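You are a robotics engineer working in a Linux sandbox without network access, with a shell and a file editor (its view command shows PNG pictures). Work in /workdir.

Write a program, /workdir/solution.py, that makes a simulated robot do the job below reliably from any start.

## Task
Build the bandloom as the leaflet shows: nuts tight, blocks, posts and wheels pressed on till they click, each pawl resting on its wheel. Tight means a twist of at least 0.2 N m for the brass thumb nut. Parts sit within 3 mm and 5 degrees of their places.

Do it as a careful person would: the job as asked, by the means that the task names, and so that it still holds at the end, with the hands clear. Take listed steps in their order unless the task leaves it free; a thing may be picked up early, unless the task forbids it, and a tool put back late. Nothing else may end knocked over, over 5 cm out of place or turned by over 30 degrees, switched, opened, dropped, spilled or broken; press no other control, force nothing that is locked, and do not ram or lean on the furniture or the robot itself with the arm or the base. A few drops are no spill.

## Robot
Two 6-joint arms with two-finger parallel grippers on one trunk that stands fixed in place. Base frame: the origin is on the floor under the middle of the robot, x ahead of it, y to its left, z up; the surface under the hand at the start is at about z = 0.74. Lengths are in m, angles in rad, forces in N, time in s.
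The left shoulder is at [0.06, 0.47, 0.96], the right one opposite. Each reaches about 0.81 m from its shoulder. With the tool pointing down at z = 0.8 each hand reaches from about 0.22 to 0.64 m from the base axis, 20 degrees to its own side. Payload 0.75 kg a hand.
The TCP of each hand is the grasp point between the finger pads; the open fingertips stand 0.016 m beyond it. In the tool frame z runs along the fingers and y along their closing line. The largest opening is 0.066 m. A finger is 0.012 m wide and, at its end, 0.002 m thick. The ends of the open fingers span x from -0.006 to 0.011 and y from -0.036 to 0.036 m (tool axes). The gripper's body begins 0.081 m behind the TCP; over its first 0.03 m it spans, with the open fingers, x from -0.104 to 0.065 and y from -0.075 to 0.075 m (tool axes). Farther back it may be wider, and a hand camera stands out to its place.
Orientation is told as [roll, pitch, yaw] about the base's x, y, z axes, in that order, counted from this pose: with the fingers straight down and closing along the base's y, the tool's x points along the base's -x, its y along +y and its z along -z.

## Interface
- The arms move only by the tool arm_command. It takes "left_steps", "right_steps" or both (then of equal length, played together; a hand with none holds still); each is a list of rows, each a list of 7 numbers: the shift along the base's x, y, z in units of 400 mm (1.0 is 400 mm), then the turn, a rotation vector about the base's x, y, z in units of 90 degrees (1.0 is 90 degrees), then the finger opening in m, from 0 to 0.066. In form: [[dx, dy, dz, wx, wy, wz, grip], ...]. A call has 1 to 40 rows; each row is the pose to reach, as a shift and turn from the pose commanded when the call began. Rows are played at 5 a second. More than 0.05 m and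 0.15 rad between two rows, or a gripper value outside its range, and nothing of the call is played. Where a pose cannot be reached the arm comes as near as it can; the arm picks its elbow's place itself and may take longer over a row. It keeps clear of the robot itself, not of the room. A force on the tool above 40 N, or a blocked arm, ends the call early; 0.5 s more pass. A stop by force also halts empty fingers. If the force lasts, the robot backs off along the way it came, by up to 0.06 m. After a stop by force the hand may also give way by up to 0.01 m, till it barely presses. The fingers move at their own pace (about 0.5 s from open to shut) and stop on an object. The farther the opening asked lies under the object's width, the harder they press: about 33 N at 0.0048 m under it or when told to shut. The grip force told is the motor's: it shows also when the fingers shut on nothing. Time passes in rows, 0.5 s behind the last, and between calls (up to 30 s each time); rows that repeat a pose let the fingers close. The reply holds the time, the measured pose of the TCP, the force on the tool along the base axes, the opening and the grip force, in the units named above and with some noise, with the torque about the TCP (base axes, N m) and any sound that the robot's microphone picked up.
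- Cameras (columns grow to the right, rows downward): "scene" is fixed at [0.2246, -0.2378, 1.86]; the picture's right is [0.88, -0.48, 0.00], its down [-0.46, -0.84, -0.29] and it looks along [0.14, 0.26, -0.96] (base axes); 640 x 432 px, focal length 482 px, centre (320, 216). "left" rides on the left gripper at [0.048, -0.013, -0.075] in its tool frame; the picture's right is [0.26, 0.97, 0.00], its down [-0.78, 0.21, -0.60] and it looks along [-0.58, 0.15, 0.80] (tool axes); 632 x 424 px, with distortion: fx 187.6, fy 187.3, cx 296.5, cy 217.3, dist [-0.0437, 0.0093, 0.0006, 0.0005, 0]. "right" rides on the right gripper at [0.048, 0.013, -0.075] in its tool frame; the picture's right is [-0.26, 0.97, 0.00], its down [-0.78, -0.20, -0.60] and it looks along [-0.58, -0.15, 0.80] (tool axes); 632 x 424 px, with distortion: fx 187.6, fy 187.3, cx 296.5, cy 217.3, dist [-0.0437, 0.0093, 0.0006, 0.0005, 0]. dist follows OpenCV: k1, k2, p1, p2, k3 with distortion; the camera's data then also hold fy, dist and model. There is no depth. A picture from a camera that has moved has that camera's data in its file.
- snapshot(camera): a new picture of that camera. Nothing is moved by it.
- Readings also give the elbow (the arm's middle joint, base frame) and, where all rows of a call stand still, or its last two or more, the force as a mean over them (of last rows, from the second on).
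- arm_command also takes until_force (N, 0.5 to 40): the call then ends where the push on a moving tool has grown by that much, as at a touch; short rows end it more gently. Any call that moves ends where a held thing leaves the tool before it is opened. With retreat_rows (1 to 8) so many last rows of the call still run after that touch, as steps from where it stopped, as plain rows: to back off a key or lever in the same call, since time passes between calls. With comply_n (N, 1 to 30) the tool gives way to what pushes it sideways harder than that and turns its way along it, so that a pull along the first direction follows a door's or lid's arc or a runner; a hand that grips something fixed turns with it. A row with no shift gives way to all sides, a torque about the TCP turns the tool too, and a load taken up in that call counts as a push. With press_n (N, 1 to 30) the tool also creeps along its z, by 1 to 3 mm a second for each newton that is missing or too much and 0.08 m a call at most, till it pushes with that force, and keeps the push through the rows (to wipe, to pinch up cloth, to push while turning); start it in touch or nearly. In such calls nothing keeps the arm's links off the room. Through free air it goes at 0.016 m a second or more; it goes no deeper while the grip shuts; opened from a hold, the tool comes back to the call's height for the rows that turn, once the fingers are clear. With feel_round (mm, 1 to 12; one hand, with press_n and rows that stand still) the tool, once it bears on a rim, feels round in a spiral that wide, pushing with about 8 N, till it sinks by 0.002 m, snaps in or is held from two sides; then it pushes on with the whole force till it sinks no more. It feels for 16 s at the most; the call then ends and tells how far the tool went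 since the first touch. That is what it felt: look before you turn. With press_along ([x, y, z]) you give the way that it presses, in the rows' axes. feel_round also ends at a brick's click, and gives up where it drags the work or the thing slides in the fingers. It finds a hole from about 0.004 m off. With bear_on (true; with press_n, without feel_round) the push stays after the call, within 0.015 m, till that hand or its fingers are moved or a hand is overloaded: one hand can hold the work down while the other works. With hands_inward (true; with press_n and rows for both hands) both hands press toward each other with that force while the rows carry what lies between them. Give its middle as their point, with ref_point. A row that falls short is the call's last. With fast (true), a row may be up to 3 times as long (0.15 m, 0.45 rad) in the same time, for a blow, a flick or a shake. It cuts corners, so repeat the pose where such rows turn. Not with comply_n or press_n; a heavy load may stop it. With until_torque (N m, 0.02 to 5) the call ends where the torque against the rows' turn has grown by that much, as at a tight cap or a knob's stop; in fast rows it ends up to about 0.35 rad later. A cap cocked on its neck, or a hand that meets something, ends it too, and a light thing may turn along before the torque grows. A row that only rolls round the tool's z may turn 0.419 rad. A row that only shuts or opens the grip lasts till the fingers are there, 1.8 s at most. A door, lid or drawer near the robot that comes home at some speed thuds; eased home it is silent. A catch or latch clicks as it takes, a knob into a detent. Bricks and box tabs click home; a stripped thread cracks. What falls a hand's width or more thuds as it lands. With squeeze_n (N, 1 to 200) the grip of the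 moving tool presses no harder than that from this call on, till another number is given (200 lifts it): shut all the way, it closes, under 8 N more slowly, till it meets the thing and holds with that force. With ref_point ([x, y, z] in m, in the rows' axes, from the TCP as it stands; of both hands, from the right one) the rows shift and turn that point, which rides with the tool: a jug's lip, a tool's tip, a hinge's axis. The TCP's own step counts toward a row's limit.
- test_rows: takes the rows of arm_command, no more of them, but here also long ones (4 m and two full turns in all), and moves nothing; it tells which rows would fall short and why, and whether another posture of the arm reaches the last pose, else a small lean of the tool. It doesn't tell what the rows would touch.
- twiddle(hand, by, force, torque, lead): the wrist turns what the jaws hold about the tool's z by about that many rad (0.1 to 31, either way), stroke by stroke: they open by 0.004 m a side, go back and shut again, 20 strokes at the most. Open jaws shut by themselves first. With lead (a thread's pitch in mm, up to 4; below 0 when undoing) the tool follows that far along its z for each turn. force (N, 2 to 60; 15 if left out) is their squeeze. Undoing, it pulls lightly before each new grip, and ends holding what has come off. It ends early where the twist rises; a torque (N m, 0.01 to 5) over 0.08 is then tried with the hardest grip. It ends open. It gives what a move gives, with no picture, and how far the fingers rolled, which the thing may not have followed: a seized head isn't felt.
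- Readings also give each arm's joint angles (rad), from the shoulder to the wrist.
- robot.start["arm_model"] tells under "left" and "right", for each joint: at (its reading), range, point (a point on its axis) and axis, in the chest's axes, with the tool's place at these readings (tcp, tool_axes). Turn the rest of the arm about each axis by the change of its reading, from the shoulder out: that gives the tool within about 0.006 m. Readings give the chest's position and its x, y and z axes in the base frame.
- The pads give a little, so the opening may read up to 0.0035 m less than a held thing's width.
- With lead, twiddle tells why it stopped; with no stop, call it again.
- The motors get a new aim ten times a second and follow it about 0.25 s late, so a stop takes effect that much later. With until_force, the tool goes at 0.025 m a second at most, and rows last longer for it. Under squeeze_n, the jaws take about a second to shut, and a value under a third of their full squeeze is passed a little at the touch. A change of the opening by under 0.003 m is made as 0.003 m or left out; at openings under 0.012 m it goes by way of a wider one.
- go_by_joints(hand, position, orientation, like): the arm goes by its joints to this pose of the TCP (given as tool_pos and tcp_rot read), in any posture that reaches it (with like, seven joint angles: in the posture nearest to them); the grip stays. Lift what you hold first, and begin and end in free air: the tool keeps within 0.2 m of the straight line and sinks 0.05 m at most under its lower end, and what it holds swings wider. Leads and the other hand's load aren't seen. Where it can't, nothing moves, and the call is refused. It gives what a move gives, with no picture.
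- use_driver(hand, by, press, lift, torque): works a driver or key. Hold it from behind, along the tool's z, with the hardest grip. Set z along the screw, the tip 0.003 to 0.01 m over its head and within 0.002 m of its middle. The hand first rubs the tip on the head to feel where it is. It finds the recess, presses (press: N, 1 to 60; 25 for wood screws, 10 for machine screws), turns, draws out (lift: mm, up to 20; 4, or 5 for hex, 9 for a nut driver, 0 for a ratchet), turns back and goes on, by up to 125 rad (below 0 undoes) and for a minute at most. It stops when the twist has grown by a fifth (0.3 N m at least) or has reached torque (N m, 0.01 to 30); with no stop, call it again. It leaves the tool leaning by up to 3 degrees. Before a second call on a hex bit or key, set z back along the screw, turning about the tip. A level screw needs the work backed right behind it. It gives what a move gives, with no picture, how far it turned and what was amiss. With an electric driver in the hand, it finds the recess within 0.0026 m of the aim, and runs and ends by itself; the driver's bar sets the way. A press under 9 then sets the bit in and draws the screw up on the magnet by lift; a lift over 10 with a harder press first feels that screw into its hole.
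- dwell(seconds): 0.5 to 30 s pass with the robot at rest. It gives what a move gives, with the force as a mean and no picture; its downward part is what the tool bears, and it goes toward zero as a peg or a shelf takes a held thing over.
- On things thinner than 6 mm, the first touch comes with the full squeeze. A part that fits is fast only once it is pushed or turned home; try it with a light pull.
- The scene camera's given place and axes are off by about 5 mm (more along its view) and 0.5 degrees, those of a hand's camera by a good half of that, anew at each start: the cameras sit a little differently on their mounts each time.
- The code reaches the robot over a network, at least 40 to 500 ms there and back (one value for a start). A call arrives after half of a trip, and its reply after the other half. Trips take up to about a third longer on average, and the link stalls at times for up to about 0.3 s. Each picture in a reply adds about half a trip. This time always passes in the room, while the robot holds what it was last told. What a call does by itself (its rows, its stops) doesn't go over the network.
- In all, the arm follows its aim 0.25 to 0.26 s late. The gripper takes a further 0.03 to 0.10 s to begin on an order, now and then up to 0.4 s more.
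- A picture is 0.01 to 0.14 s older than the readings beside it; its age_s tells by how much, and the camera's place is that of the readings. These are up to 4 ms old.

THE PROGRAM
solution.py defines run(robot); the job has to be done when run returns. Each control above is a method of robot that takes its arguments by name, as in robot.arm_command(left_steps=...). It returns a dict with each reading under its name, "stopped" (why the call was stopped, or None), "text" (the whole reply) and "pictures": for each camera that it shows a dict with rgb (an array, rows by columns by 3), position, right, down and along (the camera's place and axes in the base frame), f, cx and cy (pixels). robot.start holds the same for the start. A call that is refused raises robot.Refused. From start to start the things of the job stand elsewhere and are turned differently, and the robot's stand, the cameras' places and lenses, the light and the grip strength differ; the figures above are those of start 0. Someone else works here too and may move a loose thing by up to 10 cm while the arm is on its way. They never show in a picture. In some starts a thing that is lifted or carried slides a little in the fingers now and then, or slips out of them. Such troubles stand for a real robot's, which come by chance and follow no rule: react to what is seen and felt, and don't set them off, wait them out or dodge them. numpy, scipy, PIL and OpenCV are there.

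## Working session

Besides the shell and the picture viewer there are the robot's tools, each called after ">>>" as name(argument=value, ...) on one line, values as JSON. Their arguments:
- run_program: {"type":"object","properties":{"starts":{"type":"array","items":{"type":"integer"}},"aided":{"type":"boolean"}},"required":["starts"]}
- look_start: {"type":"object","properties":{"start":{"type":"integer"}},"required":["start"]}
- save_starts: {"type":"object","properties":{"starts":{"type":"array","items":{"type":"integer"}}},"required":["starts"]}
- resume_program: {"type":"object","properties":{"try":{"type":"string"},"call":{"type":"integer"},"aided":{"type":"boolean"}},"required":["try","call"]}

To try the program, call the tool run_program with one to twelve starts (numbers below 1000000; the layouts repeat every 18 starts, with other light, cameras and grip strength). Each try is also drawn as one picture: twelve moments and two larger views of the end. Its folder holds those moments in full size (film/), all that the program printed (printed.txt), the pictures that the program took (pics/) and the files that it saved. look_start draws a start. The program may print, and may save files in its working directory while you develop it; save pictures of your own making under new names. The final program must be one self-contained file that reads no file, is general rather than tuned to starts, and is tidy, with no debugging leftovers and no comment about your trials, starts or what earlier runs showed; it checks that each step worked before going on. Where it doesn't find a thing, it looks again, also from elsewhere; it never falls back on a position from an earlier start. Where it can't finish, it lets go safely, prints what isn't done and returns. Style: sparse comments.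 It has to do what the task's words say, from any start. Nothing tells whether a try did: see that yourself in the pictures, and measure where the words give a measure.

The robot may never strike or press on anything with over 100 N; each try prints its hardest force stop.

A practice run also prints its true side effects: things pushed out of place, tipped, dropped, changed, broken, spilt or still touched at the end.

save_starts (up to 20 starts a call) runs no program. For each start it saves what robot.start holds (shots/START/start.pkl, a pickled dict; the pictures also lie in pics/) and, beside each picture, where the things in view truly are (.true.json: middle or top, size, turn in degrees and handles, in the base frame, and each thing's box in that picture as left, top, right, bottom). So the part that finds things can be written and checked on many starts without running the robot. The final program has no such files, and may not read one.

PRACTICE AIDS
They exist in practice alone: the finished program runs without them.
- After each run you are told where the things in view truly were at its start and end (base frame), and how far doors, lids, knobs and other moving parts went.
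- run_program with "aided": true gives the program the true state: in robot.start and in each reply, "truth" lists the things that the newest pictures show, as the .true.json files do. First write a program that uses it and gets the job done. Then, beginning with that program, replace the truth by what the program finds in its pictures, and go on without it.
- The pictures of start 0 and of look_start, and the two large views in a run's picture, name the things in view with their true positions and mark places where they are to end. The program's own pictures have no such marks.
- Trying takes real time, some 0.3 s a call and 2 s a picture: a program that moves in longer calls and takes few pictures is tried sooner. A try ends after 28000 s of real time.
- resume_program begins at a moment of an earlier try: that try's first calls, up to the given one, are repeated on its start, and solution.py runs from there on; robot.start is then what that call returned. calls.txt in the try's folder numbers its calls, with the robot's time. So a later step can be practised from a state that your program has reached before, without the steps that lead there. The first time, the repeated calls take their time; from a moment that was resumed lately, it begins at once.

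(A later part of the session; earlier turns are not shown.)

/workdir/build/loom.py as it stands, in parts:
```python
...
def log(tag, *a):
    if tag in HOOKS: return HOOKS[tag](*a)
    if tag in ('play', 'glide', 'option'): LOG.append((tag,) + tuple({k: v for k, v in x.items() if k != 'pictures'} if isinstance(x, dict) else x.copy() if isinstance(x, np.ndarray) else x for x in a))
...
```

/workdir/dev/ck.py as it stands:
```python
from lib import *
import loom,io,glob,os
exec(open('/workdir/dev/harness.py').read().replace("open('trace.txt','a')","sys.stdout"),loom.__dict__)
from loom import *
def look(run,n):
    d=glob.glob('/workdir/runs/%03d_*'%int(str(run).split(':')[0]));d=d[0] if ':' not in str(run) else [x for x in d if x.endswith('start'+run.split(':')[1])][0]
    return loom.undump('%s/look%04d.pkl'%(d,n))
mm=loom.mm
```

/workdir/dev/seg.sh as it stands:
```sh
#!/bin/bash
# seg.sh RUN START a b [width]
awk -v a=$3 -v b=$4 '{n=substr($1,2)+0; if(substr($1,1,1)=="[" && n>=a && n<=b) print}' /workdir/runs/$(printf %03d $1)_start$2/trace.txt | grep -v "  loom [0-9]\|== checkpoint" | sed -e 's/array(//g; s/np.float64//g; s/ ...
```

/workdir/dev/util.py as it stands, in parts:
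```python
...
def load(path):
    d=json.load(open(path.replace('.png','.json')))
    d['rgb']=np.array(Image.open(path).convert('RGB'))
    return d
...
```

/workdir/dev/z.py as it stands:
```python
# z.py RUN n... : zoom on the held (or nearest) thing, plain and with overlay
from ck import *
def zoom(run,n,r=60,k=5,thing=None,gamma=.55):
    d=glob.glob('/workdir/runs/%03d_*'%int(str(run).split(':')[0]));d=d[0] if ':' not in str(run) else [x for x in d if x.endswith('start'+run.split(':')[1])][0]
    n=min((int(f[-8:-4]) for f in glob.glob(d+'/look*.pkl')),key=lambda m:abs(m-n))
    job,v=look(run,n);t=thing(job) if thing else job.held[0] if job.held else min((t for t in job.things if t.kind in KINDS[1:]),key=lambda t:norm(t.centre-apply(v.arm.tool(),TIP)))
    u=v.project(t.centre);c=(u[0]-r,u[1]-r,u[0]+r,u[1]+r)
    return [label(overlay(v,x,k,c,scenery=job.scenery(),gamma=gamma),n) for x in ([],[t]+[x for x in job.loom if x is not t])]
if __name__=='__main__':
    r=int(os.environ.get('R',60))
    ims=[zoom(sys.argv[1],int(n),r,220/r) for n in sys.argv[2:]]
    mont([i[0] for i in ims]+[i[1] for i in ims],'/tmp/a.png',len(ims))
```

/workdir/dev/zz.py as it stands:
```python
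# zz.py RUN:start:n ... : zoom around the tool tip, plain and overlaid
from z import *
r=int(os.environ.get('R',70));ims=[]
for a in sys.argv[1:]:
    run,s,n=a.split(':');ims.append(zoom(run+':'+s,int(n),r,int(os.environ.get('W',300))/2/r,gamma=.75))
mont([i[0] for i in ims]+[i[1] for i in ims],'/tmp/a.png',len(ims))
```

View /tmp/a.png

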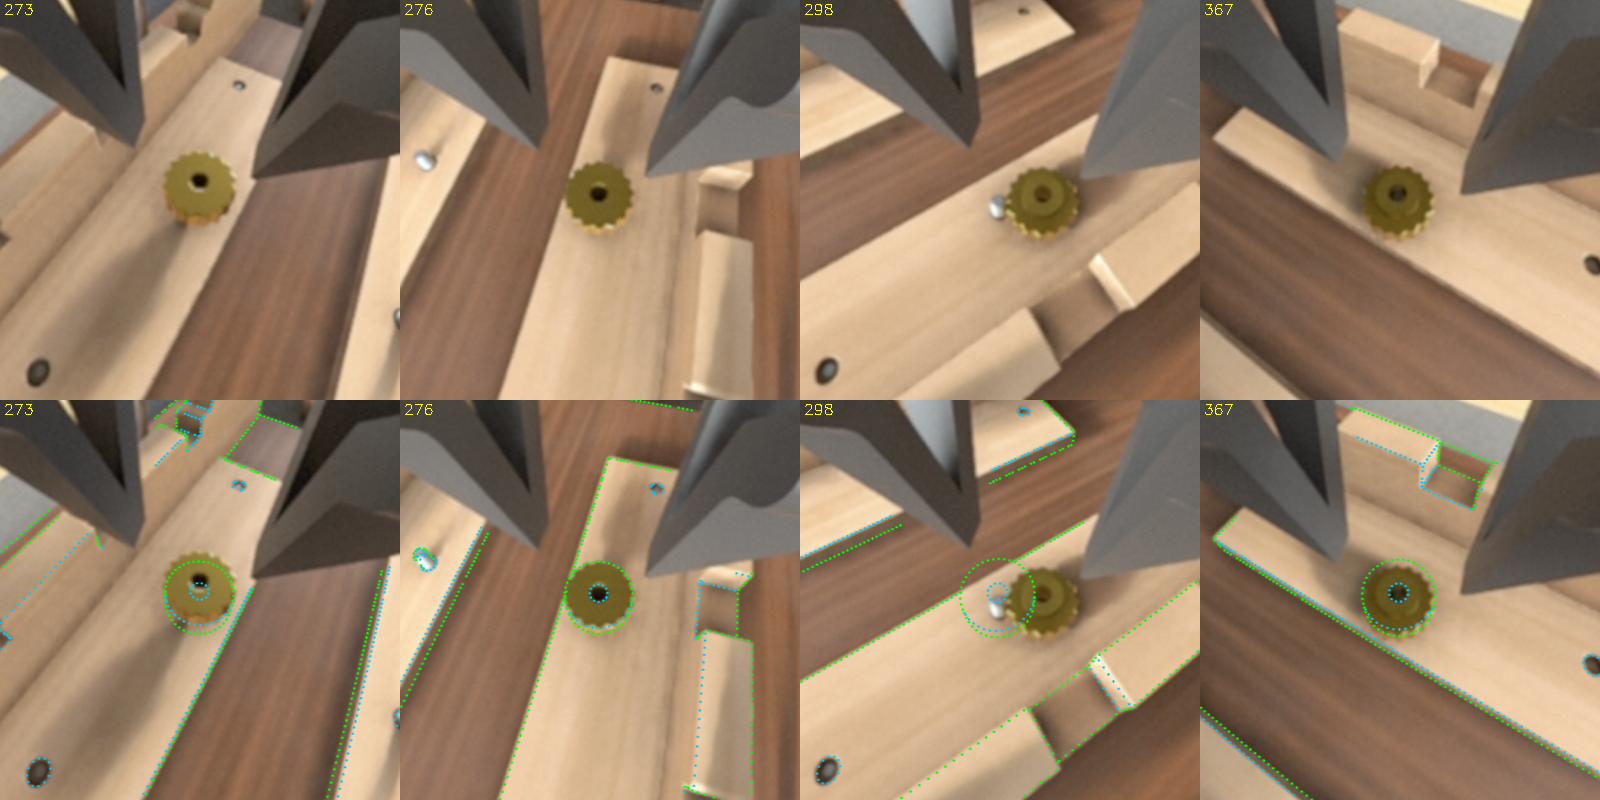

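```bash
cd /workdir; awk '{n=substr($1,2)+0; if(n>=273&&n<=298) print}' runs/045_start46/trace.txt | cut -c1-200; sed -n 272,300p runs/045_start46/calls.txt | cut -c1-150; ls runs/045_start46/look02[6-9]*; cat src/d_arm.py
```

```text
[273]   loom 1620 0.61
[273]   sight 2 0.65
[273]   placed 0.1 0.4 6.1 27.2 9.8 0.0 nut
[273]   approach left 0.07 [0 0 0] 0 19 30
[276]   orient 0.65 0.65 40 0.8 -1.3 0.3 -1.2 5.1 -3.6
[276]   loom 693 0.63
[279]   loom 880 0.58
[289]   loom 927 0.60
[298]   loom 951 0.59
[298]   sight 1 0.26
[298]   placed -1.1 1.0 -3.6 20.7 -44.4 0.0 nut
272 704.7 s snapshot
273 704.9 s snapshot
274 709.4 s arm_command
275 715.7 s arm_command
276 715.8 s snapshot
277 717.6 s arm_command
278 718.9 s arm_command
279 719.0 s snapshot
280 721.3 s arm_command
281 722.7 s arm_command
282 724.1 s arm_command
283 725.6 s arm_command
284 727.0 s arm_command
285 728.4 s arm_command
286 729.8 s arm_command
287 731.2 s arm_command
288 732.2 s arm_command
289 732.3 s snapshot
290 735.0 s arm_command
291 737.0 s arm_command
292 739.0 s arm_command
293 741.0 s arm_command
294 742.5 s arm_command
295 743.9 s arm_command
296 745.3 s arm_command
297 747.5 s arm_command
298 747.6 s snapshot
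299 755.8 s arm_command
300 755.9 s snapshot
runs/045_start46/look0266.pkl
runs/045_start46/look0269.pkl
runs/045_start46/look0273.pkl
runs/045_start46/look0276.pkl
runs/045_start46/look0279.pkl
runs/045_start46/look0289.pkl
runs/045_start46/look0298.pkl


# ---------------------------------------------------------------- arms

LOW = np.array([-2.2, -1.7, 0.55, -2.3, 0.25, -3.0])
HIGH = np.array([2.2, 1.15, 2.8, 2.3, 2.1, 3.0])
SOFTNESS = np.array([2.7, 2.65, 2.75, 7.0, 7.5, 20.0]) * 1e-3
DOWN = np.diag([-1.0, 1.0, -1.0])
ELBOW, FORE, HAND = np.array([0.06, 0, 0.3]), 0.3, 0.2

# What is calibrated: joint offsets, the arm's foot, the camera's mount, and flex under weight.
SPREAD = np.array([25, 12, 8, 50, 28, 45, 3, 3, 3, 6, 8, 4, 0.6, 0.6, 0.6, 1.5, 2, 1.5, 0, 1, 2.5, 2, 2, 0]) * 1e-3 + 1e-7


def links(q):
    """Poses of the upper arm, the forearm, the wrist and the tool, seen from the shoulder."""
    upper = turn(EZ, q[..., 0]) @ turn(EY, q[..., 1])
    fore = upper @ pose(p=ELBOW) @ turn(EY, q[..., 2])
    wrist = fore @ shift(z=FORE) @ turn(EZ, q[..., 3])
    return upper, fore, wrist, wrist @ turn(EY, q[..., 4]) @ turn(EZ, q[..., 5]) @ shift(z=HAND)


def jacobian(q):
    upper, fore, wrist, tool = (T[..., :3, :] for T in links(q))
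    axes = np.stack([upper[..., 1] * 0 + EZ, upper[..., 1], fore[..., 1], fore[..., 2], wrist[..., 1], tool[..., 2]], -2)
    points = np.stack([T[..., 3] for T in (upper, upper, fore, wrist, wrist, wrist)], -2)
    return np.swapaxes(np.concatenate([np.cross(axes, tool[..., None, :, 3] - points), axes], -1), -1, -2)


def weight_torques(q, load=0.0):
    a, b = q[..., 1], q[..., 1] + q[..., 2]
    c4, s4, c5, s5 = np.cos(q[..., 3]), np.sin(q[..., 3]), np.cos(q[..., 4]), np.sin(q[..., 4])
    hand = 0.7 + 2 * load
    elbow = (3.7 + 3 * load) * np.sin(b) + hand * (np.sin(b) * c5 + np.cos(b) * s5 * c4)
    shoulder = elbow + (21.2 + 10 * load) * (0.06 * np.cos(a) + 0.3 * np.sin(a))
    return np.stack([0 * a, shoulder, elbow, -hand * np.sin(b) * s5 * s4, hand * (np.sin(b) * c5 * c4 + np.cos(b) * s5), 0 * a], -1)


def joints_for(T):
    """The joint angles for tool poses seen from the shoulder; out of reach, the elbow is straight."""
    w = T[..., :3, 3] - HAND * T[..., :3, 2]
    upper, lean = norm(ELBOW), np.arctan2(ELBOW[0], ELBOW[2])
    bend = np.arccos(np.clip(((w * w).sum(-1) - upper ** 2 - FORE ** 2) / (2 * upper * FORE), -1, 1))
    q1 = np.arctan2(w[..., 1], w[..., 0])
    q2 = np.arctan2(np.hypot(w[..., 0], w[..., 1]), w[..., 2]) - np.arctan2(FORE * np.sin(bend), upper + FORE * np.cos(bend)) - lean
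    c1, s1, c, s = (f(a)[..., None] for a in (q1, q2 + bend + lean) for f in (np.cos, np.sin))
    out = c1 * T[..., 0, :3] + s1 * T[..., 1, :3]
    x, y, z = c * out - s * T[..., 2, :3], c1 * T[..., 1, :3] - s1 * T[..., 0, :3], s * out + c * T[..., 2, :3]
    return np.stack([q1, q2, bend + lean, np.arctan2(y[..., 2], x[..., 2]), np.arccos(np.clip(z[..., 2], -1, 1)),
                     np.arctan2(z[..., 1], -z[..., 0])], -1)


def slack(q):
    """How far the joints are from their nearest limit."""
    return np.minimum(q - LOW, HIGH - q).min(-1)


class Arm:
    """One arm. q holds its joint readings, aim the joint angles that it is told to keep."""

    def __init__(self, robot, side, heard):
        self.robot, self.side, self.sign, self.heard = robot, side, 1 if side == 'left' else -1, heard
        self.senses = np.array([-self.sign, 1, 1, -self.sign, 1, -self.sign])
        model = robot.start['arm_model'][side]
        self.shoulder = np.array(robot.start['chest position']) + model['point'][1]
        self.errors, self.usual = np.zeros((2, len(SPREAD)))
        self.grip, self.bias = WIDEST, np.eye(4)
        self.held, self.hold, self.width, self.load = None, None, 0.0, 0.0
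        self.edges, self.adrift, self.unsure, self.watching = np.zeros((2, 6)), 0.0, True, False
        self.read(robot.start)
        self.lens = View(robot.start['pictures'][side])
        self.mount = inv(links(self.q)[3]) @ moved(self.lens.T, -self.shoulder)
        self.aim = self.q + self.lead(self.q, 0)

    def read(self, reply):
        key = self.side + '_'
        q = np.delete(reply[key + 'joint angles'], 2) * self.senses
        told = pose(Rotation.from_euler('xyz', reply[key + 'tcp_rot']).as_matrix() @ DOWN, reply[key + 'tool_pos'] - self.shoulder)
        weights = np.r_[[8.0] * 3, [1.0] * 3]
        A, b = np.r_[jacobian(q) * weights[:, None], np.eye(6)], np.r_[diff(told, links(q)[3]) * weights, np.zeros(6)]
        self.q = q + np.linalg.lstsq(A, b, rcond=None)[0]
        self.gap, self.squeeze = reply[key + 'finger_gap'], reply[key + 'grasp_force']
        self.force, self.torque = np.array(reply[key + 'contact_force']), np.array(reply[key + 'ft_torque'])
        self.stopped = reply['stopped'] or ('out of reach' if 'hand out of reach' in reply['text'] else None)
        self.heard += re.findall('snap|click|pop|thud', ' '.join(re.findall('heard:(.*)', reply['text'])))

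    def foot(self, errors):
        return self.bias @ pose(expm(errors[9:12]), self.shoulder + errors[6:9])

    def frames(self, q, errors=None):
        e = self.errors if errors is None else errors
        return [self.foot(e) @ T for T in links(q + e[:6] + e[18:] * weight_torques(q, self.load))]

    def tool(self, q=None):
        return self.frames(self.q if q is None else q)[3]

    def solids(self, q=None):
        upper, fore, _, tool = self.frames(self.q if q is None else q)
        held = [(self.held.shape, tool @ self.hold)] if self.held else []
        return held + hand_solids(tool, self.gap) + [(FOREARM, fore), (UPPER_ARM, upper)]

    def eye(self, errors=None):
        """The camera's pose in the tool's frame."""
        return nudged(self.mount, (self.errors if errors is None else errors)[12:18])

    def camera(self, q, errors=None):
        return self.frames(q, errors)[3] @ self.eye(errors)

    def joints(self, T):
        q = joints_for(inv(self.foot(self.errors)) @ T) - self.errors[:6]
        return q - self.errors[18:] * weight_torques(q, self.load)

    def lead(self, q, way):
        """How far the aim has to lie from q against weight, and against friction when the joints move that way."""
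        torque = weight_torques(q, self.load)
        friction = (np.array([5.2, 2.0, 7.3, 2.6, 1.4, 3.8]) + np.array([0, 1.35, 0, 0, 0, 0]) * abs(torque)) * 1e-3
        return -SOFTNESS * torque + way * friction + (self.edges[0] * (1 - way) + self.edges[1] * (1 + way)) / 2

    def pushing(self, q, force):
        """The aim with which the tool pushes so hard at q."""
        give = SOFTNESS * (jacobian(q)[:3].T @ force)
        return q + self.lead(q, np.clip(give / 0.003, -1, 1)) + give

    def play(self, aims, grip=None, widest_turn=0.142, **how):
        """Sends the arm along the aims, one row each."""
        self.grip = self.grip if grip is None else float(np.clip(grip, 0, WIDEST))
        T = links(np.array([self.aim, *aims]))[3]
        steps = np.linalg.norm(diff(T[1:], T[:-1]).reshape(-1, 2, 3), axis=2) / (0.047, widest_turn)
        aims = np.concatenate([np.linspace(a, b, int(n) + 2)[1:] for a, b, n in zip([self.aim, *aims], aims, steps.max(1))])
        for i in range(0, len(aims), 40):
            part = aims[i:i + 40]
            rows = diff(links(part)[3], links(self.aim)[3]) / np.r_[[0.4] * 3, [PI / 2] * 3]
            reply = self.robot.arm_command(**{self.side + '_steps': np.c_[rows, np.full(len(rows), self.grip)].tolist()}, **how)
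            self.read(reply)
            self.aim = part[-1]
            log('play', self.side, self.aim, self.q, reply)  #dbg
            if self.stopped:
                self.aim, self.adrift = self.q + self.lead(self.q, 0), 1.0
                return False
        return True

    def go_by_joints(self, q):
        """Also makes the aim known again after the robot has changed it by itself."""
        aim = q + self.lead(q, 0)
        T = links(aim)[3]
        try:
            self.read(self.robot.go_by_joints(
                hand=self.side, position=(T[:3, 3] + self.shoulder).tolist(), like=np.insert(aim * self.senses, 2, 0).tolist(),
                orientation=Rotation.from_matrix(T[:3, :3] @ DOWN).as_euler('xyz').tolist()))
        except self.robot.Refused:
            return self.glide([q])
        self.aim, self.adrift = aim, 0.0
        return True

    def glide(self, path, speed=0.04, rest=True, push=np.zeros(3), **how):
        """Follows joint waypoints, at most `speed` a row, and stops with friction made good; push is a force to end with."""
        q, aims, way = self.q, [], np.zeros(6)
        for goal, speed in zip(path, np.broadcast_to(speed, len(path))):
            probe = links(q + np.linspace(0, 1, 9)[:, None] * (goal - q))[3]
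            step = diff(probe[1:], probe[:-1]) * 8
            n = max(np.linalg.norm(step[:, :3], axis=1).max() / speed, np.linalg.norm(step[:, 3:], axis=1).max() / min(0.12, 8 * speed))
            way = np.clip((goal - q) / 0.0006, -1, 1)
            qs = q + np.linspace(0, 1, int(n) + 2)[1:, None] * (goal - q)
            aims += list(qs + self.lead(qs, way))
            aims.append(aims[-1])
            q = goal
        if push.any():
            aims += list(np.linspace(aims[-1], self.pushing(q, push), int(norm(push) / 4) + 2)[1:])
        aims += [aims[-1]] * (1 + push.any())
        if rest:
            aims += list(np.linspace(aims[-1], q + self.lead(q, 0), int(norm(push) / 15) + 2)[1:])
        self.way = way
        log('glide', self.side, self.q, q, way, aims[-1], push, self.load)  #dbg
        return self.play(aims, **how)

    def settle(self, goal, tolerance=0.0008, tries=3):
        """Creeps to joint angles in free air, learning the joints' friction on the way."""
        for _ in range(tries):
            miss = diff(links(goal)[3], links(self.q)[3])
            if norm(miss[:3]) < tolerance and norm(miss[3:]) < 12 * tolerance:
                return True
            self.glide([goal], 0.004)
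            self.learn(goal)
        return False

    def learn(self, goal):
        short = np.clip(goal - self.q, -0.01, 0.01)
        self.aim, self.adrift = self.aim - 0.7 * self.adrift * short, 0.5 * self.adrift
        self.edges = np.clip(self.edges + 0.2 * short * np.clip([0.2 - self.way, 0.2 + self.way], 0.2, 1) * abs(self.way), -0.006, 0.006)

    def steer(self, miss):
        """Shifts all later aims against a miss of the tool, as far as it exceeds the usual scatter."""
        step = unit(miss) * np.clip(0.7 * (norm(miss) - 0.0007), 0, 0.002)
        self.aim = self.aim + np.linalg.solve(jacobian(self.q), np.r_[step, 0, 0, 0])
        self.adrift = max(self.adrift, min(1.0, 300 * norm(step)))

    def roll(self, to):
        """Turns the last joint alone."""
        rolls = np.linspace(self.aim[5], to, int(abs(to - self.aim[5]) / 0.38) + 2)
        return self.play([np.r_[self.aim[:5], x] for x in np.r_[rolls[1:], to]], widest_turn=0.41)

    def sweep(self, path, force, **how):
        """Follows close joint waypoints, one a row, with a steady push."""
        way = np.clip(np.gradient(path, axis=0) / 0.0002, -1, 1)
        aims = path + self.lead(path, way) + SOFTNESS * (force @ jacobian(path)[:, :3])
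        return self.play([*aims[1:], aims[-1]], **how)

    def set_grip(self, gap, **how):
        return self.play([self.aim] * 3, gap, **how)

    def snapshot(self):
        view = View(self.robot.snapshot(camera=self.side)['pictures'][self.side])
        view.arm, view.gap = self, self.gap
        view.q = self.q = joints_for(moved(view.T, -self.shoulder) @ inv(self.mount))
        return self.locate(view)

    def shows(self, T, P):
        """Which points the camera shows past the open hand from each of the tool's poses, and the rays to them."""
        lens = copy.copy(self.lens)
        lens.T = self.eye()
        lens.cover(hand_solids(np.eye(4), WIDEST)[1:])
        X = apply(np.float32(inv(T @ lens.T)), np.float32(P))
        uv = lens.lens(X)
        inside = ((uv > 12) & (uv < lens.size - 12)).all(-1) & (X[..., 2] > 0.4 * np.linalg.norm(X, axis=2))
        return inside & ~lens.covered.ravel()[lens.cells(uv)], np.float32(P) - np.float32(T @ lens.T)[:, None, :3, 3]

    def locate(self, view):
        view.T, view.covered = self.camera(view.q), np.zeros_like(view.covered)
        view.cover([(RAIL, self.tool(view.q))] + hand_solids(self.tool(view.q), view.gap)[1:])
        return view
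```

```bash
cd /workdir/dev; R=110 W=400 python zz.py 45:46:279 45:46:289; cat > t_l.py <<'E'
from ck import *
L=pickle.load(open('/workdir/runs/%s/log.pkl'%sys.argv[1],'rb'))
a,b=float(sys.argv[2]),float(sys.argv[3])
for e in L:
    if e[0]=='play' and a<=e[4]['clock']<=b:
        r=e[4];s=e[1]
        print('%.1f'%r['clock'],s,mm(r[s+'_tool_pos']),'q5 %.2f'%e[3][5],'gap',mm(r[s+'_finger_gap']),r[s+'_grasp_force'],r[s+'_contact_force'],r[s+'_ft_torque'],r['stopped'])
E
python t_l.py 045_start46 715 748
```

```text
715.7 left 504.4 208.8 845.9 q5 -2.06 gap 31.0 0.0 [0.6, -0.5, -0.3] [0.09, 0.03, 0.0] None
717.6 left 504.3 209.8 815.0 q5 -2.06 gap 31.0 0.1 [4.6, -3.3, -0.2] [0.07, 0.02, 0.0] None
718.9 left 502.9 210.3 815.0 q5 -2.79 gap 31.0 0.1 [-1.4, 0.3, -0.9] [0.03, -0.05, -0.06] None
721.3 left 502.6 211.5 803.4 q5 -2.80 gap 31.0 0.1 [0.6, 0.9, -0.5] [0.0, 0.0, -0.04] None
722.7 left 502.4 210.4 805.0 q5 -2.80 gap 31.0 0.1 [-1.2, 1.5, 0.3] [0.04, -0.01, -0.02] None
724.1 left 503.5 208.7 805.0 q5 -2.80 gap 31.2 0.9 [-1.1, 0.7, 0.4] [-0.06, -0.11, 0.0] None
725.6 left 503.5 208.8 804.6 q5 -2.80 gap 31.2 0.0 [3.1, -1.3, 0.5] [0.0, 0.06, 0.03] None
727.0 left 508.0 215.1 805.4 q5 -2.80 gap 14.2 33.2 [2.3, 1.4, 1.6] [0.0, -0.11, -0.01] None
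728.4 left 508.0 215.1 805.6 q5 -2.80 gap 13.9 32.8 [1.9, -1.3, 0.8] [-0.03, -0.08, 0.03] None
729.8 left 507.8 215.2 805.6 q5 -2.80 gap 31.9 0.0 [1.5, -0.7, 0.0] [-0.05, -0.07, -0.04] None
731.2 left 501.3 207.8 818.4 q5 -2.79 gap 31.9 0.0 [-2.0, 0.1, -0.3] [-0.02, -0.09, 0.03] None
732.2 left 501.3 207.9 818.4 q5 -2.79 gap 31.9 0.1 [-2.1, 0.6, 0.3] [-0.01, -0.11, -0.09] None
735.0 left 510.1 212.2 815.3 q5 -2.80 gap 32.2 0.8 [-4.4, 3.9, 6.7] [0.03, -0.17, -0.06] None
737.0 left 511.9 214.1 814.1 q5 -2.79 gap 32.4 1.4 [1.3, 2.1, 8.0] [0.14, -0.15, -0.03] None
739.0 left 512.3 214.3 813.6 q5 -2.80 gap 32.4 1.6 [2.9, 2.5, 6.8] [0.15, -0.16, 0.07] None
741.0 left 508.9 217.7 802.6 q5 -2.80 gap 32.6 2.1 [4.0, 2.5, -0.2] [-0.06, -0.14, 0.01] None
742.5 left 509.5 218.9 802.5 q5 -2.80 gap 13.4 33.2 [6.5, 0.0, 0.4] [0.11, -0.01, 0.05] None
743.9 left 509.5 219.0 802.4 q5 -2.80 gap 13.4 33.0 [3.5, 0.3, 1.8] [0.03, 0.08, 0.07] None
745.3 left 508.5 217.3 802.2 q5 -2.80 gap 32.4 0.0 [1.7, -0.8, 1.1] [0.04, -0.08, -0.01] None
747.5 left 504.9 216.7 835.2 q5 -2.80 gap 32.4 0.0 [-2.8, 2.4, -0.7] [-0.04, -0.02, -0.04] None
```

View /tmp/a.png

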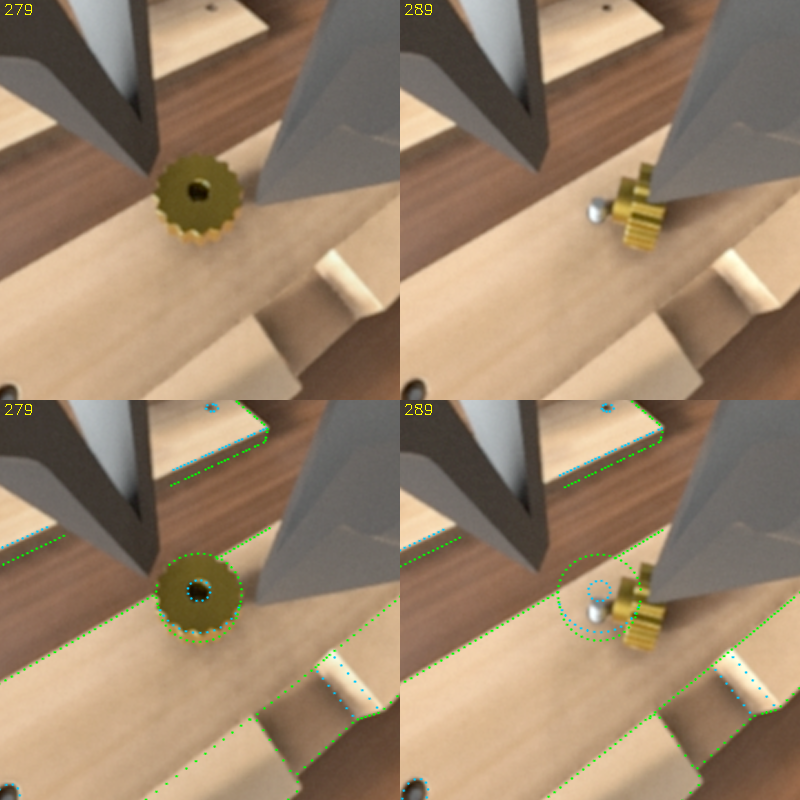

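```bash
cd /workdir/dev; R=150 W=600 python zz.py 45:45:1042 45:45:1059; sed -n 1036,1046p ../runs/045_start45/calls.txt; a=$(sed -n 1037p ../runs/045_start45/calls.txt | cut -d' ' -f2); b=$(sed -n 1066p ../runs/045_start45/calls.txt | cut -d' ' -f2); python t_l.py 045_start45 $a $b; cat ../src/j_hands.py | sed -n 1,95p
```

```text
1036 2399.9 s snapshot
1037 2400.5 s snapshot
1038 2407.2 s arm_command
1039 2408.2 s go_by_joints
1040 2417.3 s arm_command
1041 2419.1 s arm_command
1042 2419.4 s snapshot
1043 2422.6 s arm_command
1044 2426.1 s arm_command
1045 2428.5 s arm_command
1046 2432.5 s arm_command
2407.2 right 178.5 -221.8 999.3 q5 -0.03 gap 40.0 0.0 [0.5, -1.4, -0.3] [0.07, 0.03, 0.05] None
2417.3 left 525.3 56.2 898.8 q5 -1.10 gap 65.6 0.0 [-7.7, 8.9, 0.1] [0.03, -0.1, -0.08] None
2419.1 left 531.4 55.0 868.9 q5 -1.12 gap 65.8 0.7 [-7.2, 6.1, 2.1] [-0.03, 0.02, 0.14] None
2422.6 left 537.8 49.3 870.7 q5 -1.12 gap 66.0 1.1 [-8.5, -0.2, 15.6] [0.72, 0.24, 0.56] None
2426.1 left 539.4 47.4 871.1 q5 -1.11 gap 65.8 0.9 [-2.4, 1.7, 1.9] [0.01, -0.01, 0.0] stopped in row 12 (left hand): the force on the tool passed its limit at 40 N (the readings are from after the stop); the commanded pose is now the measured one
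2428.5 left 520.0 44.3 896.6 q5 -1.13 gap 65.6 0.0 [5.4, -6.9, 0.5] [0.08, 0.01, 0.05] None
2432.5 left 181.9 238.7 993.2 q5 0.01 gap 65.6 0.1 [0.1, 0.8, -1.8] [-0.02, -0.05, 0.01] None
2438.6 left 564.8 31.6 902.8 q5 -1.23 gap 65.6 0.0 [-1.2, 2.1, -0.4] [-0.05, 0.04, -0.06] None
2447.1 left 567.0 50.5 914.2 q5 2.89 gap 65.6 0.0 [-5.6, 2.9, -0.6] [0.04, -0.08, 0.0] None
2455.3 left 589.0 33.2 912.4 q5 -0.50 gap 65.6 0.2 [1.4, -0.7, -0.7] [0.0, 0.02, -0.05] None
2462.7 left 507.7 58.0 910.9 q5 -2.70 gap 65.6 0.2 [-4.9, 2.4, -1.7] [-0.04, -0.03, 0.02] None
2471.3 left 181.9 237.3 997.5 q5 0.01 gap 65.6 0.1 [0.4, -1.4, -0.5] [0.07, 0.04, 0.08] None
2478.8 left 535.0 56.9 860.8 q5 2.00 gap 65.6 0.1 [-4.3, 4.9, -0.8] [-0.05, 0.02, -0.02] None
2482.6 left 546.7 57.6 841.9 q5 2.01 gap 65.6 0.0 [0.8, -1.2, -0.4] [0.09, 0.0, 0.04] None
2485.1 left 552.6 56.4 831.1 q5 2.02 gap 65.6 0.1 [2.5, -3.6, -0.5] [0.03, -0.05, 0.08] None
2486.7 left 553.5 58.1 833.9 q5 2.02 gap 65.6 0.0 [-2.6, 2.6, -0.1] [0.02, -0.02, 0.01] None
2488.4 left 552.6 58.0 829.5 q5 2.02 gap 65.6 0.0 [-1.4, 1.3, -1.6] [-0.03, -0.09, -0.04] None
2490.1 left 553.2 57.8 830.0 q5 2.02 gap 65.6 0.0 [5.3, -4.8, -1.1] [0.09, 0.06, 0.01] None
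2496.4 left 554.1 59.7 829.8 q5 2.03 gap 49.4 33.5 [3.9, -2.3, -1.2] [-0.24, -0.07, -0.64] None
2498.1 left 554.2 59.5 830.0 q5 2.02 gap 66.0 0.2 [3.2, -3.0, -1.9] [0.08, 0.09, -0.02] None


# ---------------------------------------------------------------- taking, passing and putting down

def dragged(T, point, ways, girth, steps=6):
    """The poses of a thing with that radius of gyration, while one of its points is dragged straight along each of the ways."""
    T, path = np.broadcast_to(T, (len(ways), 4, 4)), []
    for _ in range(steps):
        r = T[:, :3, :3] @ point * (1, 1, 0)
        spin = np.cross(r, ways / steps) / (girth ** 2 + (r * r).sum(1, keepdims=True))
        T = nudged(T, np.c_[ways / steps - np.cross(spin, r), spin])
        path.append(T)


class Hands(Eyes):
    def __init__(self, robot):
        super().__init__(robot)
        self.goals = goals()

    def far(self, P):
        """How far the points lie from the nearer shoulder."""
        return np.min([np.linalg.norm(P[..., :2] - arm.shoulder[:2], axis=-1) for arm in self.arms], 0)

    def reach(self, arm, thing, G):
        """From just behind it, goes to the pose G in the thing's frame."""
        self.line(arm, thing.T @ G @ shift(z=-0.012))
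        self.line(arm, thing.T @ G, 0.005)
        self.settle(arm, thing.T @ G, 0.001)

    def close(self, arm, thing, G, width):
        tip = pose(p=TIP)
        miss = diff(inv(thing.T @ G @ tip) @ arm.tool() @ tip, np.eye(4))
        axis = max((sign * axis for _, axis, _ in thing.kind.pinches for sign in (1, -1)), key=lambda axis: axis @ G[:3, 1])
        G = G @ tip if thing.kind.round else pose(swing(G[:3, 1], axis) @ G[:3, :3], apply(G, TIP))
        if norm(miss[:3]) < 0.006:
            arm.set_grip(0)
        log('say', '  close', arm.side, thing.kind.name, 'miss', mm(miss), 'gap', mm([arm.gap, width]), arm.squeeze)  #dbg
        if not -0.003 - 0.08 * width * thing.kind.round < arm.gap - width < 0.003:
            self.back_off(arm, width)
            thing.lost = not thing.in_hand
            raise Mishap(f'the fingers missed the {thing.kind.name}')
        arm.held, arm.hold, arm.width = thing, tip @ inv(G @ nudged(np.eye(4), miss * (1, 0, 1, 0, 1, 0))), arm.gap
        arm.load, thing.in_hand = thing.kind.mass, True
        self.still = [t for t in self.still if t is not thing]

    def back_off(self, arm, width):
        arm.set_grip(width + 2 * SPARE)
        self.line(arm, arm.tool() @ shift(z=-BACK))

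    def let_go(self, arm):
        arm.held.in_hand = self.other(arm).held is arm.held
        arm.held, arm.load = None, 0.0
        self.back_off(arm, arm.width)

    def way_out(self, thing):
        """The shift that lifts the thing, or draws it out of a place on the loom."""
        for goal in self.goals:
            off = apply(inv(self.base.T), thing.T[:3, 3]) - goal.T[:3, 3]
            if goal.kind is thing.kind and norm(np.cross(off, goal.way)) < 0.006 and abs(off @ goal.way) < goal.depth:
                return -self.base.T[:3, :3] @ goal.way * (goal.depth + 0.01 + 0.022 * (goal.kind is BOBBIN))
        return 0.03 * EZ

    def pick(self, arm, thing, G, width):
        self.park(self.other(arm))
        room, gap, out, self.trying = self.room(arm=arm), width + 2 * SPARE, self.way_out(thing), G
        far = [T for T in thing.T @ G @ pose(p=np.outer((0.085, 0.07, 0.055), -EZ))
               if slack(arm.joints(T)) > 0.03 and room.clearance(hand_solids(T, gap)) > 0.005]
        self.travel(arm, far[0] if far else thing.T @ G @ shift(z=-BACK), gap)
        for near in range(2):
            if near:
                self.line(arm, thing.T @ G @ shift(z=-BACK), 0.02)
            before = thing.T
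            self.look(arm, thing)
            log('say', '  seen', mm(diff(thing.T, before)), 'fit %.2f' % thing.fit)  #dbg
            if thing.fit < max(0.44 + 0.06 * (thing.shape.radius > 0.06) - 0.05 * self.failures, 0.25):
                thing.T, thing.lost, self.trying = before, True, None
                self.duds.append(thing.centre)
                raise Mishap(f'the {thing.kind.name} is not where it was')
        self.reach(arm, thing, G)
        self.close(arm, thing, G, width)
        self.line(arm, moved(arm.tool(), out), 0.006)
        self.look(arm)

    def hand_over(self, giver, T, G, width):
        """Holds the part out at T for the other hand, which takes it at G in the part's frame."""
        taker, thing, self.trying = self.other(giver), giver.held, G
        self.travel(giver, T @ inv(giver.hold))
        self.look_in_hand(giver, [giver.snapshot()])
        self.travel(taker, thing.T @ G @ shift(z=-BACK), width + 2 * SPARE)
        self.look_across(taker, thing)
        self.reach(taker, thing, G)
        self.close(taker, thing, G, width)
        self.let_go(giver)
        self.check(taker)
```

View /tmp/a.png

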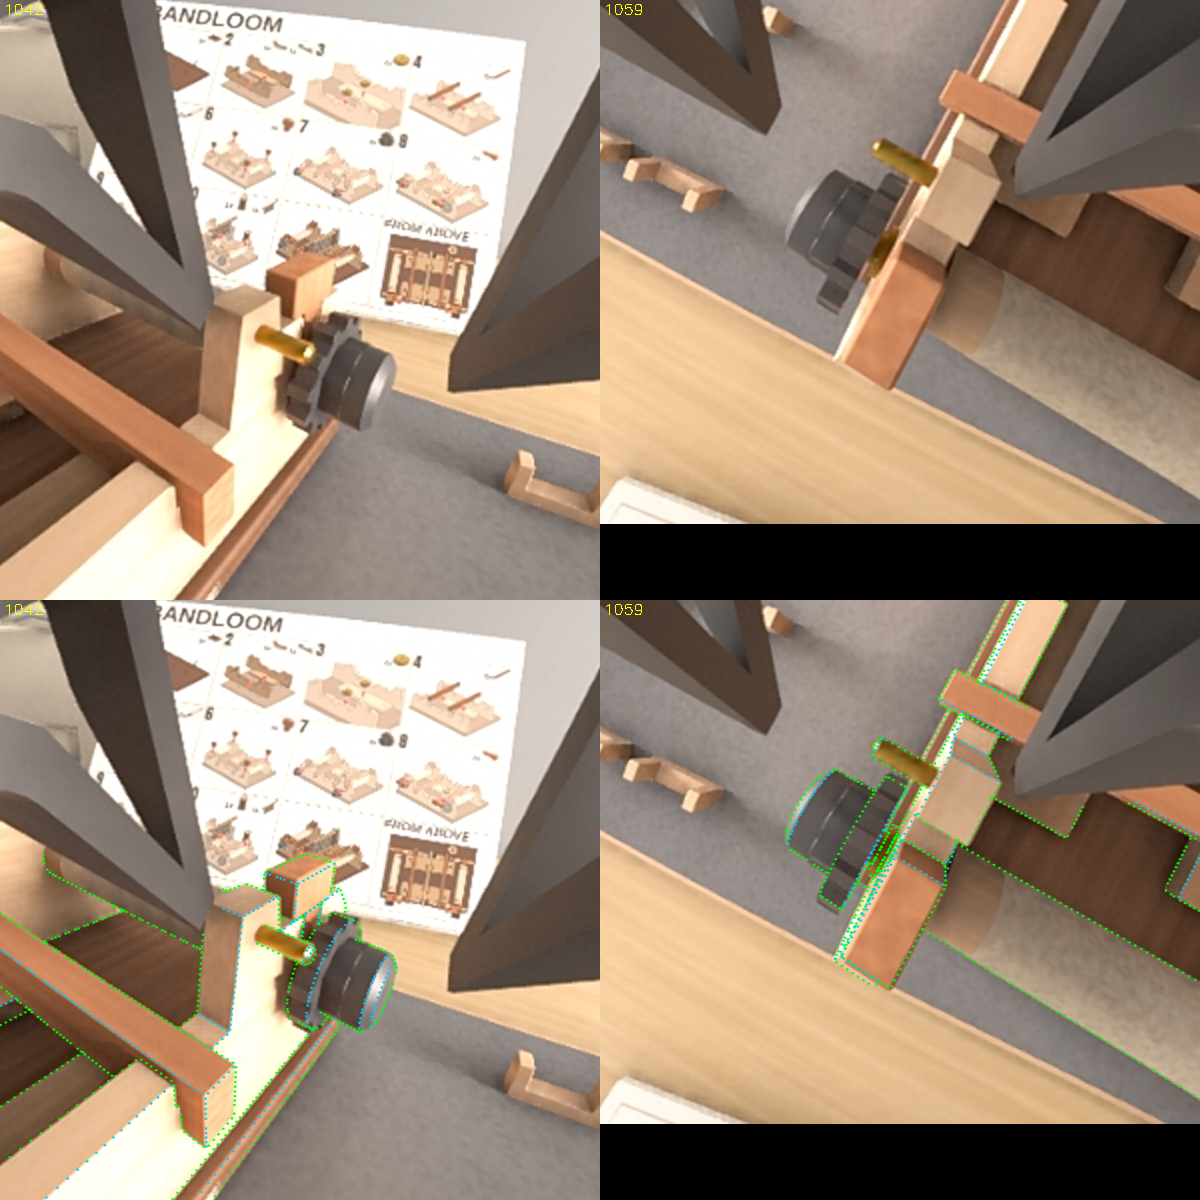

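```bash
cd /workdir; for a in "41 1297 1325" "42 1236 1262" "46 1660 1715" "44 1408 1440" "46 1868 1895" "41 1425 1500"; do set -- $a; echo "=== $a"; dev/seg.sh 45 $1 $2 $3 130 | grep -v "orient\|hold\|placed.*\(side\|nut\|brace\|beam\|block\|wheel\|post\)\|sight 7"; done
```

```text
=== 41 1297 1325
[1298] loom fit 0.74 0.74 -0.5 0.6 0.0 0.0 0.0 1.5
[1298] plan post 3.1 ['R31', 'L16']
[1300] seen 0.6 -1.0 0.6 -19.2 -24.6 -28.5 fit 0.34
[1300] MISHAP the post is not where it was
[1302] loom fit 0.74 0.74 0.0 -0.1 0.1 0.0 -0.0 -0.9
[1302] lost post [ 0.6318 -0.3573 0.754 ]
[1312] near 0.60 0.60 1 -2 -0 -32 -47 108
[1312] refind post 0.02 [([ 0.6321, -0.362 , 0.7518]), (0.57), (0.07)), ([ 0.6321, -0.3614, 0.7528]), (0.6), 1.0)]
[1312] plan post 3.0 ['R29', 'L16']
[1314] seen 0.1 -0.2 0.0 -40.2 -10.0 -0.1 fit 0.54
[1316] seen -0.3 -0.1 0.1 -1.2 -11.1 -5.9 fit 0.49
[1320] close right post miss 0.3 0.1 0.5 3.9 2.0 -2.6 gap 28.3 28.8 33.1
[1322] plan post 2.2 ['R28', 'L16']
=== 42 1236 1262
[1238] loom fit 0.71 0.71 0.5 0.2 0.0 0.0 0.0 2.0
[1238] plan post 2.7 ['R29', 'L16']
[1240] seen -1.1 -2.5 -0.2 9.6 22.2 81.9 fit 0.40
[1240] MISHAP the post is not where it was
[1242] loom fit 0.71 0.71 1.0 -1.4 0.0 0.0 0.0 2.5
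[1242] lost post [ 0.4961 -0.2464 0.7526]
[1252] near 0.71 0.71 -0 -3 0 -27 25 -58
[1252] refind post 0.02 [([ 0.496 , -0.2509, 0.7519]), (0.7), (0.1)), ([ 0.4959, -0.2507, 0.7521]), (0.71), 1.0)]
[1252] plan post 2.7 ['R29', 'L16']
[1254] seen 0.3 0.2 -0.5 -17.1 -16.1 -4.2 fit 0.63
[1256] seen 0.0 -0.1 -0.3 -25.5 4.3 2.4 fit 0.65
[1262] close right post miss -0.6 0.3 -0.4 -1.4 -0.0 -2.9 gap 28.1 28.8 28.6
=== 46 1660 1715
[1661] loom fit 0.74 0.73 -1.7 1.5 0.0 0.1 0.1 4.8
[1661] plan post 2.3 ['R29', 'L16']
[1663] seen -1.5 -2.3 -0.7 -10.5 38.3 -64.5 fit 0.29
[1663] MISHAP the post is not where it was
[1665] loom fit 0.73 0.74 -0.2 -1.2 0.0 0.1 0.1 -3.2
[1665] lost post [ 0.3354 -0.2564 0.7524]
[1676] near 0.55 0.54 -5 -10 -5 -281 46 -34
[1676] refind post 0.02 [([ 0.3304, -0.2658, 0.7459]), (0.57), (0.19)), ([ 0.3306, -0.2658, 0.7459]), (0.55), 1.0)]
[1676] plan post 2.4 ['R31', 'L16']
[1678] seen 0.7 -0.2 -0.3 -20.1 -7.6 -10.2 fit 0.59
[1680] seen -0.6 0.5 0.3 3.1 -1.4 5.4 fit 0.57
[1686] close right post miss 1.4 -0.9 0.6 2.9 3.6 5.5 gap 14.9 30.7 32.7
[1688] MISHAP the fingers missed the post
[1690] loom fit 0.73 0.73 0.1 0.6 0.0 0.1 0.1 -2.8
[1690] lost post [ 0.3438 -0.2004 0.7564]
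[1701] near 0.34 0.19 3 1 9 4 39 8
[1701] refind post 0.02 [([ 0.3471, -0.2031, 0.7623]), (0.64), (0.2))]
[1701] plan post 2.1 ['R16', 'L16']
[1703] seen 1.1 0.2 -0.3 -33.2 -14.1 -1.2 fit 0.52
[1705] seen -1.0 0.5 0.3 -23.7 3.6 -20.8 fit 0.52
[1708] close right post miss -0.9 -0.2 0.1 -4.1 -1.2 0.1 gap 15.1 15.8 32.7
[1710] plan post 2.1 ['R15', 'L16']
[1714] across fit 0.54
=== 44 1408 1440
[1409] loom fit 0.75 0.75 1.1 2.4 -0.0 -0.0 0.1 4.5
[1409] plan heddle 0.2 ['L7']
[1411] seen -0.0 0.5 -0.0 15.1 2.7 4.7 fit 0.62
[1413] seen -0.2 0.9 0.2 7.8 -0.8 0.8 fit 0.49
[1413] MISHAP the heddle is not where it was
[1415] loom fit 0.75 0.74 1.0 -2.4 -0.0 -0.0 0.1 2.0
[1415] lost heddle [0.5476 0.397 0.8005]
[1425] near 0.67 0.67 -1 -1 -1 -9 -22 -0
[1425] refind heddle 0.02 [([0.5469, 0.392 , 0.7999]), (0.68), (0.33)), ([0.5472, 0.3955, 0.7991]), (0.67), 1.0)]
[1425] plan heddle 0.2 ['L7']
[1427] seen 0.1 0.8 0.1 25.3 -0.8 -2.0 fit 0.63
[1429] seen 0.0 0.8 0.1 63.1 1.4 3.8 fit 0.70
[1433] close left heddle miss -0.6 -0.2 0.2 3.7 -2.0 1.2 gap 6.9 7.2 32.9
[1435] plan heddle 0.0 ['L7']
[1437] watch 293 19.8 ('-128 -104 99', 'lean 0.81')
=== 46 1868 1895
[1869] seen -0.3 1.0 -0.1 13.2 2.9 -5.6 fit 0.52
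[1871] seen 0.6 1.7 0.1 6.3 7.8 21.3 fit 0.43
[1871] MISHAP the heddle is not where it was
[1873] loom fit 0.72 0.72 -0.8 -2.8 0.0 0.2 0.1 -2.5
[1873] lost heddle [0.554 0.4001 0.8 ]
[1884] near 0.64 0.64 0 -1 1 -10 20 5
[1884] refind heddle 0.02 [([0.5536, 0.3959, 0.8006]), (0.66), (0.26)), ([0.5537, 0.3987, 0.8007]), (0.64), 1.0)]
[1884] plan heddle 0.2 ['L7']
[1886] seen 0.3 1.0 0.1 37.5 -0.2 0.2 fit 0.71
[1888] seen 1.0 1.4 -0.1 40.3 0.4 8.5 fit 0.63
[1894] close left heddle miss -1.5 0.3 -0.0 -1.0 -1.2 1.4 gap 6.7 7.2 33.4
=== 41 1425 1500
[1426] lengthwise 0.0 7.0 7.0
[1426] sight 2 0.70
[1426] placed 0.2 0.3 0.6 7.1 3.4 -1.2 heddle
[1430] loom fit 0.73 0.73 -0.4 0.4 0.0 -0.0 0.1 3.5
[1455] sight 10 0.73
[1455] sight 10 0.73
[1455] sight 10 0.57
[1455] sight 10 0.55
[1455] sight 10 0.72
[1455] sight 10 0.71
[1455] sight 10 0.82
[1455] sight 10 0.77
[1455] sight 10 0.65
[1455] sight 10 0.62
[1455] sight 10 0.65
[1455] sight 10 0.61
[1455] sight 10 0.63
[1455] sight 10 0.69
[1455] sight 10 0.75
[1455] placed -0.4 -1.3 -1.5 -3.7 67.1 -9.4 pawl
[1455] sight 10 0.74
[1455] placed -0.2 -0.4 -1.3 -30.1 -65.4 16.6 pawl
[1455] sight 10 0.66
[1455] sight 10 0.67
[1455] sight 10 0.74
[1455] placed 0.1 0.0 -0.5 -4.2 -9.8 0.0 bobbin
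[1455] lengthwise 0.0 49.4 49.4
[1455] sight 10 0.74
[1455] placed 0.1 -3.2 0.4 0.3 -6.6 2.1 heddle
[1456] loom fit 0.73 0.73 -0.1 -0.1 0.0 0.0 0.1 -0.4
[1466] lengthwise 0.0 12.8 12.8
[1466] sight 4 0.72
[1466] placed 0.2 -3.5 0.3 0.4 0.1 2.9 heddle
[1466] MISHAP the heddle is not in its place
[1467] loom fit 0.73 0.73 -0.0 0.2 0.0 0.0 0.1 0.9
[1467] lost heddle [0.3921 0.1036 0.8474]
[1478] near 0.76 0.76 0 0 0 -4 -6 -2
[1478] refind heddle 0.02 [([0.3927, 0.1036, 0.8475]), (0.76), 1.0)]
[1478] placed 0.3 -3.0 0.4 5.9 -4.2 0.1 heddle
[1478] plan heddle 0.2 ['L7']
[1480] seen -0.1 0.3 -0.1 10.5 -2.0 -3.5 fit 0.65
[1482] seen 0.1 -0.4 0.1 6.5 5.1 3.0 fit 0.69
[1485] close left heddle miss 0.5 0.3 -0.6 -1.3 2.3 -2.1 gap 6.7 7.2 33.1
[1487] plan heddle 0.0 ['L7']
[1489] watch 323 18.8 ('-72 -175 43', 'lean 1.14')
[1494] lengthwise 0.0 4.2 4.2
[1496] hover 0.2 -0.5 16.2 -1.8 -0.8 -0.1
[1497] tap 0.7 0.9 6.9 1.3 1.8 -0.6 [ 3. -3.6 0.7]
[1498] tap 0.7 1.1 1.3 4.4 -3.7 -1.5 [ 3.7 -3.1 4.7]
[1500] lengthwise 0.0 8.7 8.7
[1500] in 0.9 -1.4 0.7 10.5 -2.8 -0.6
```

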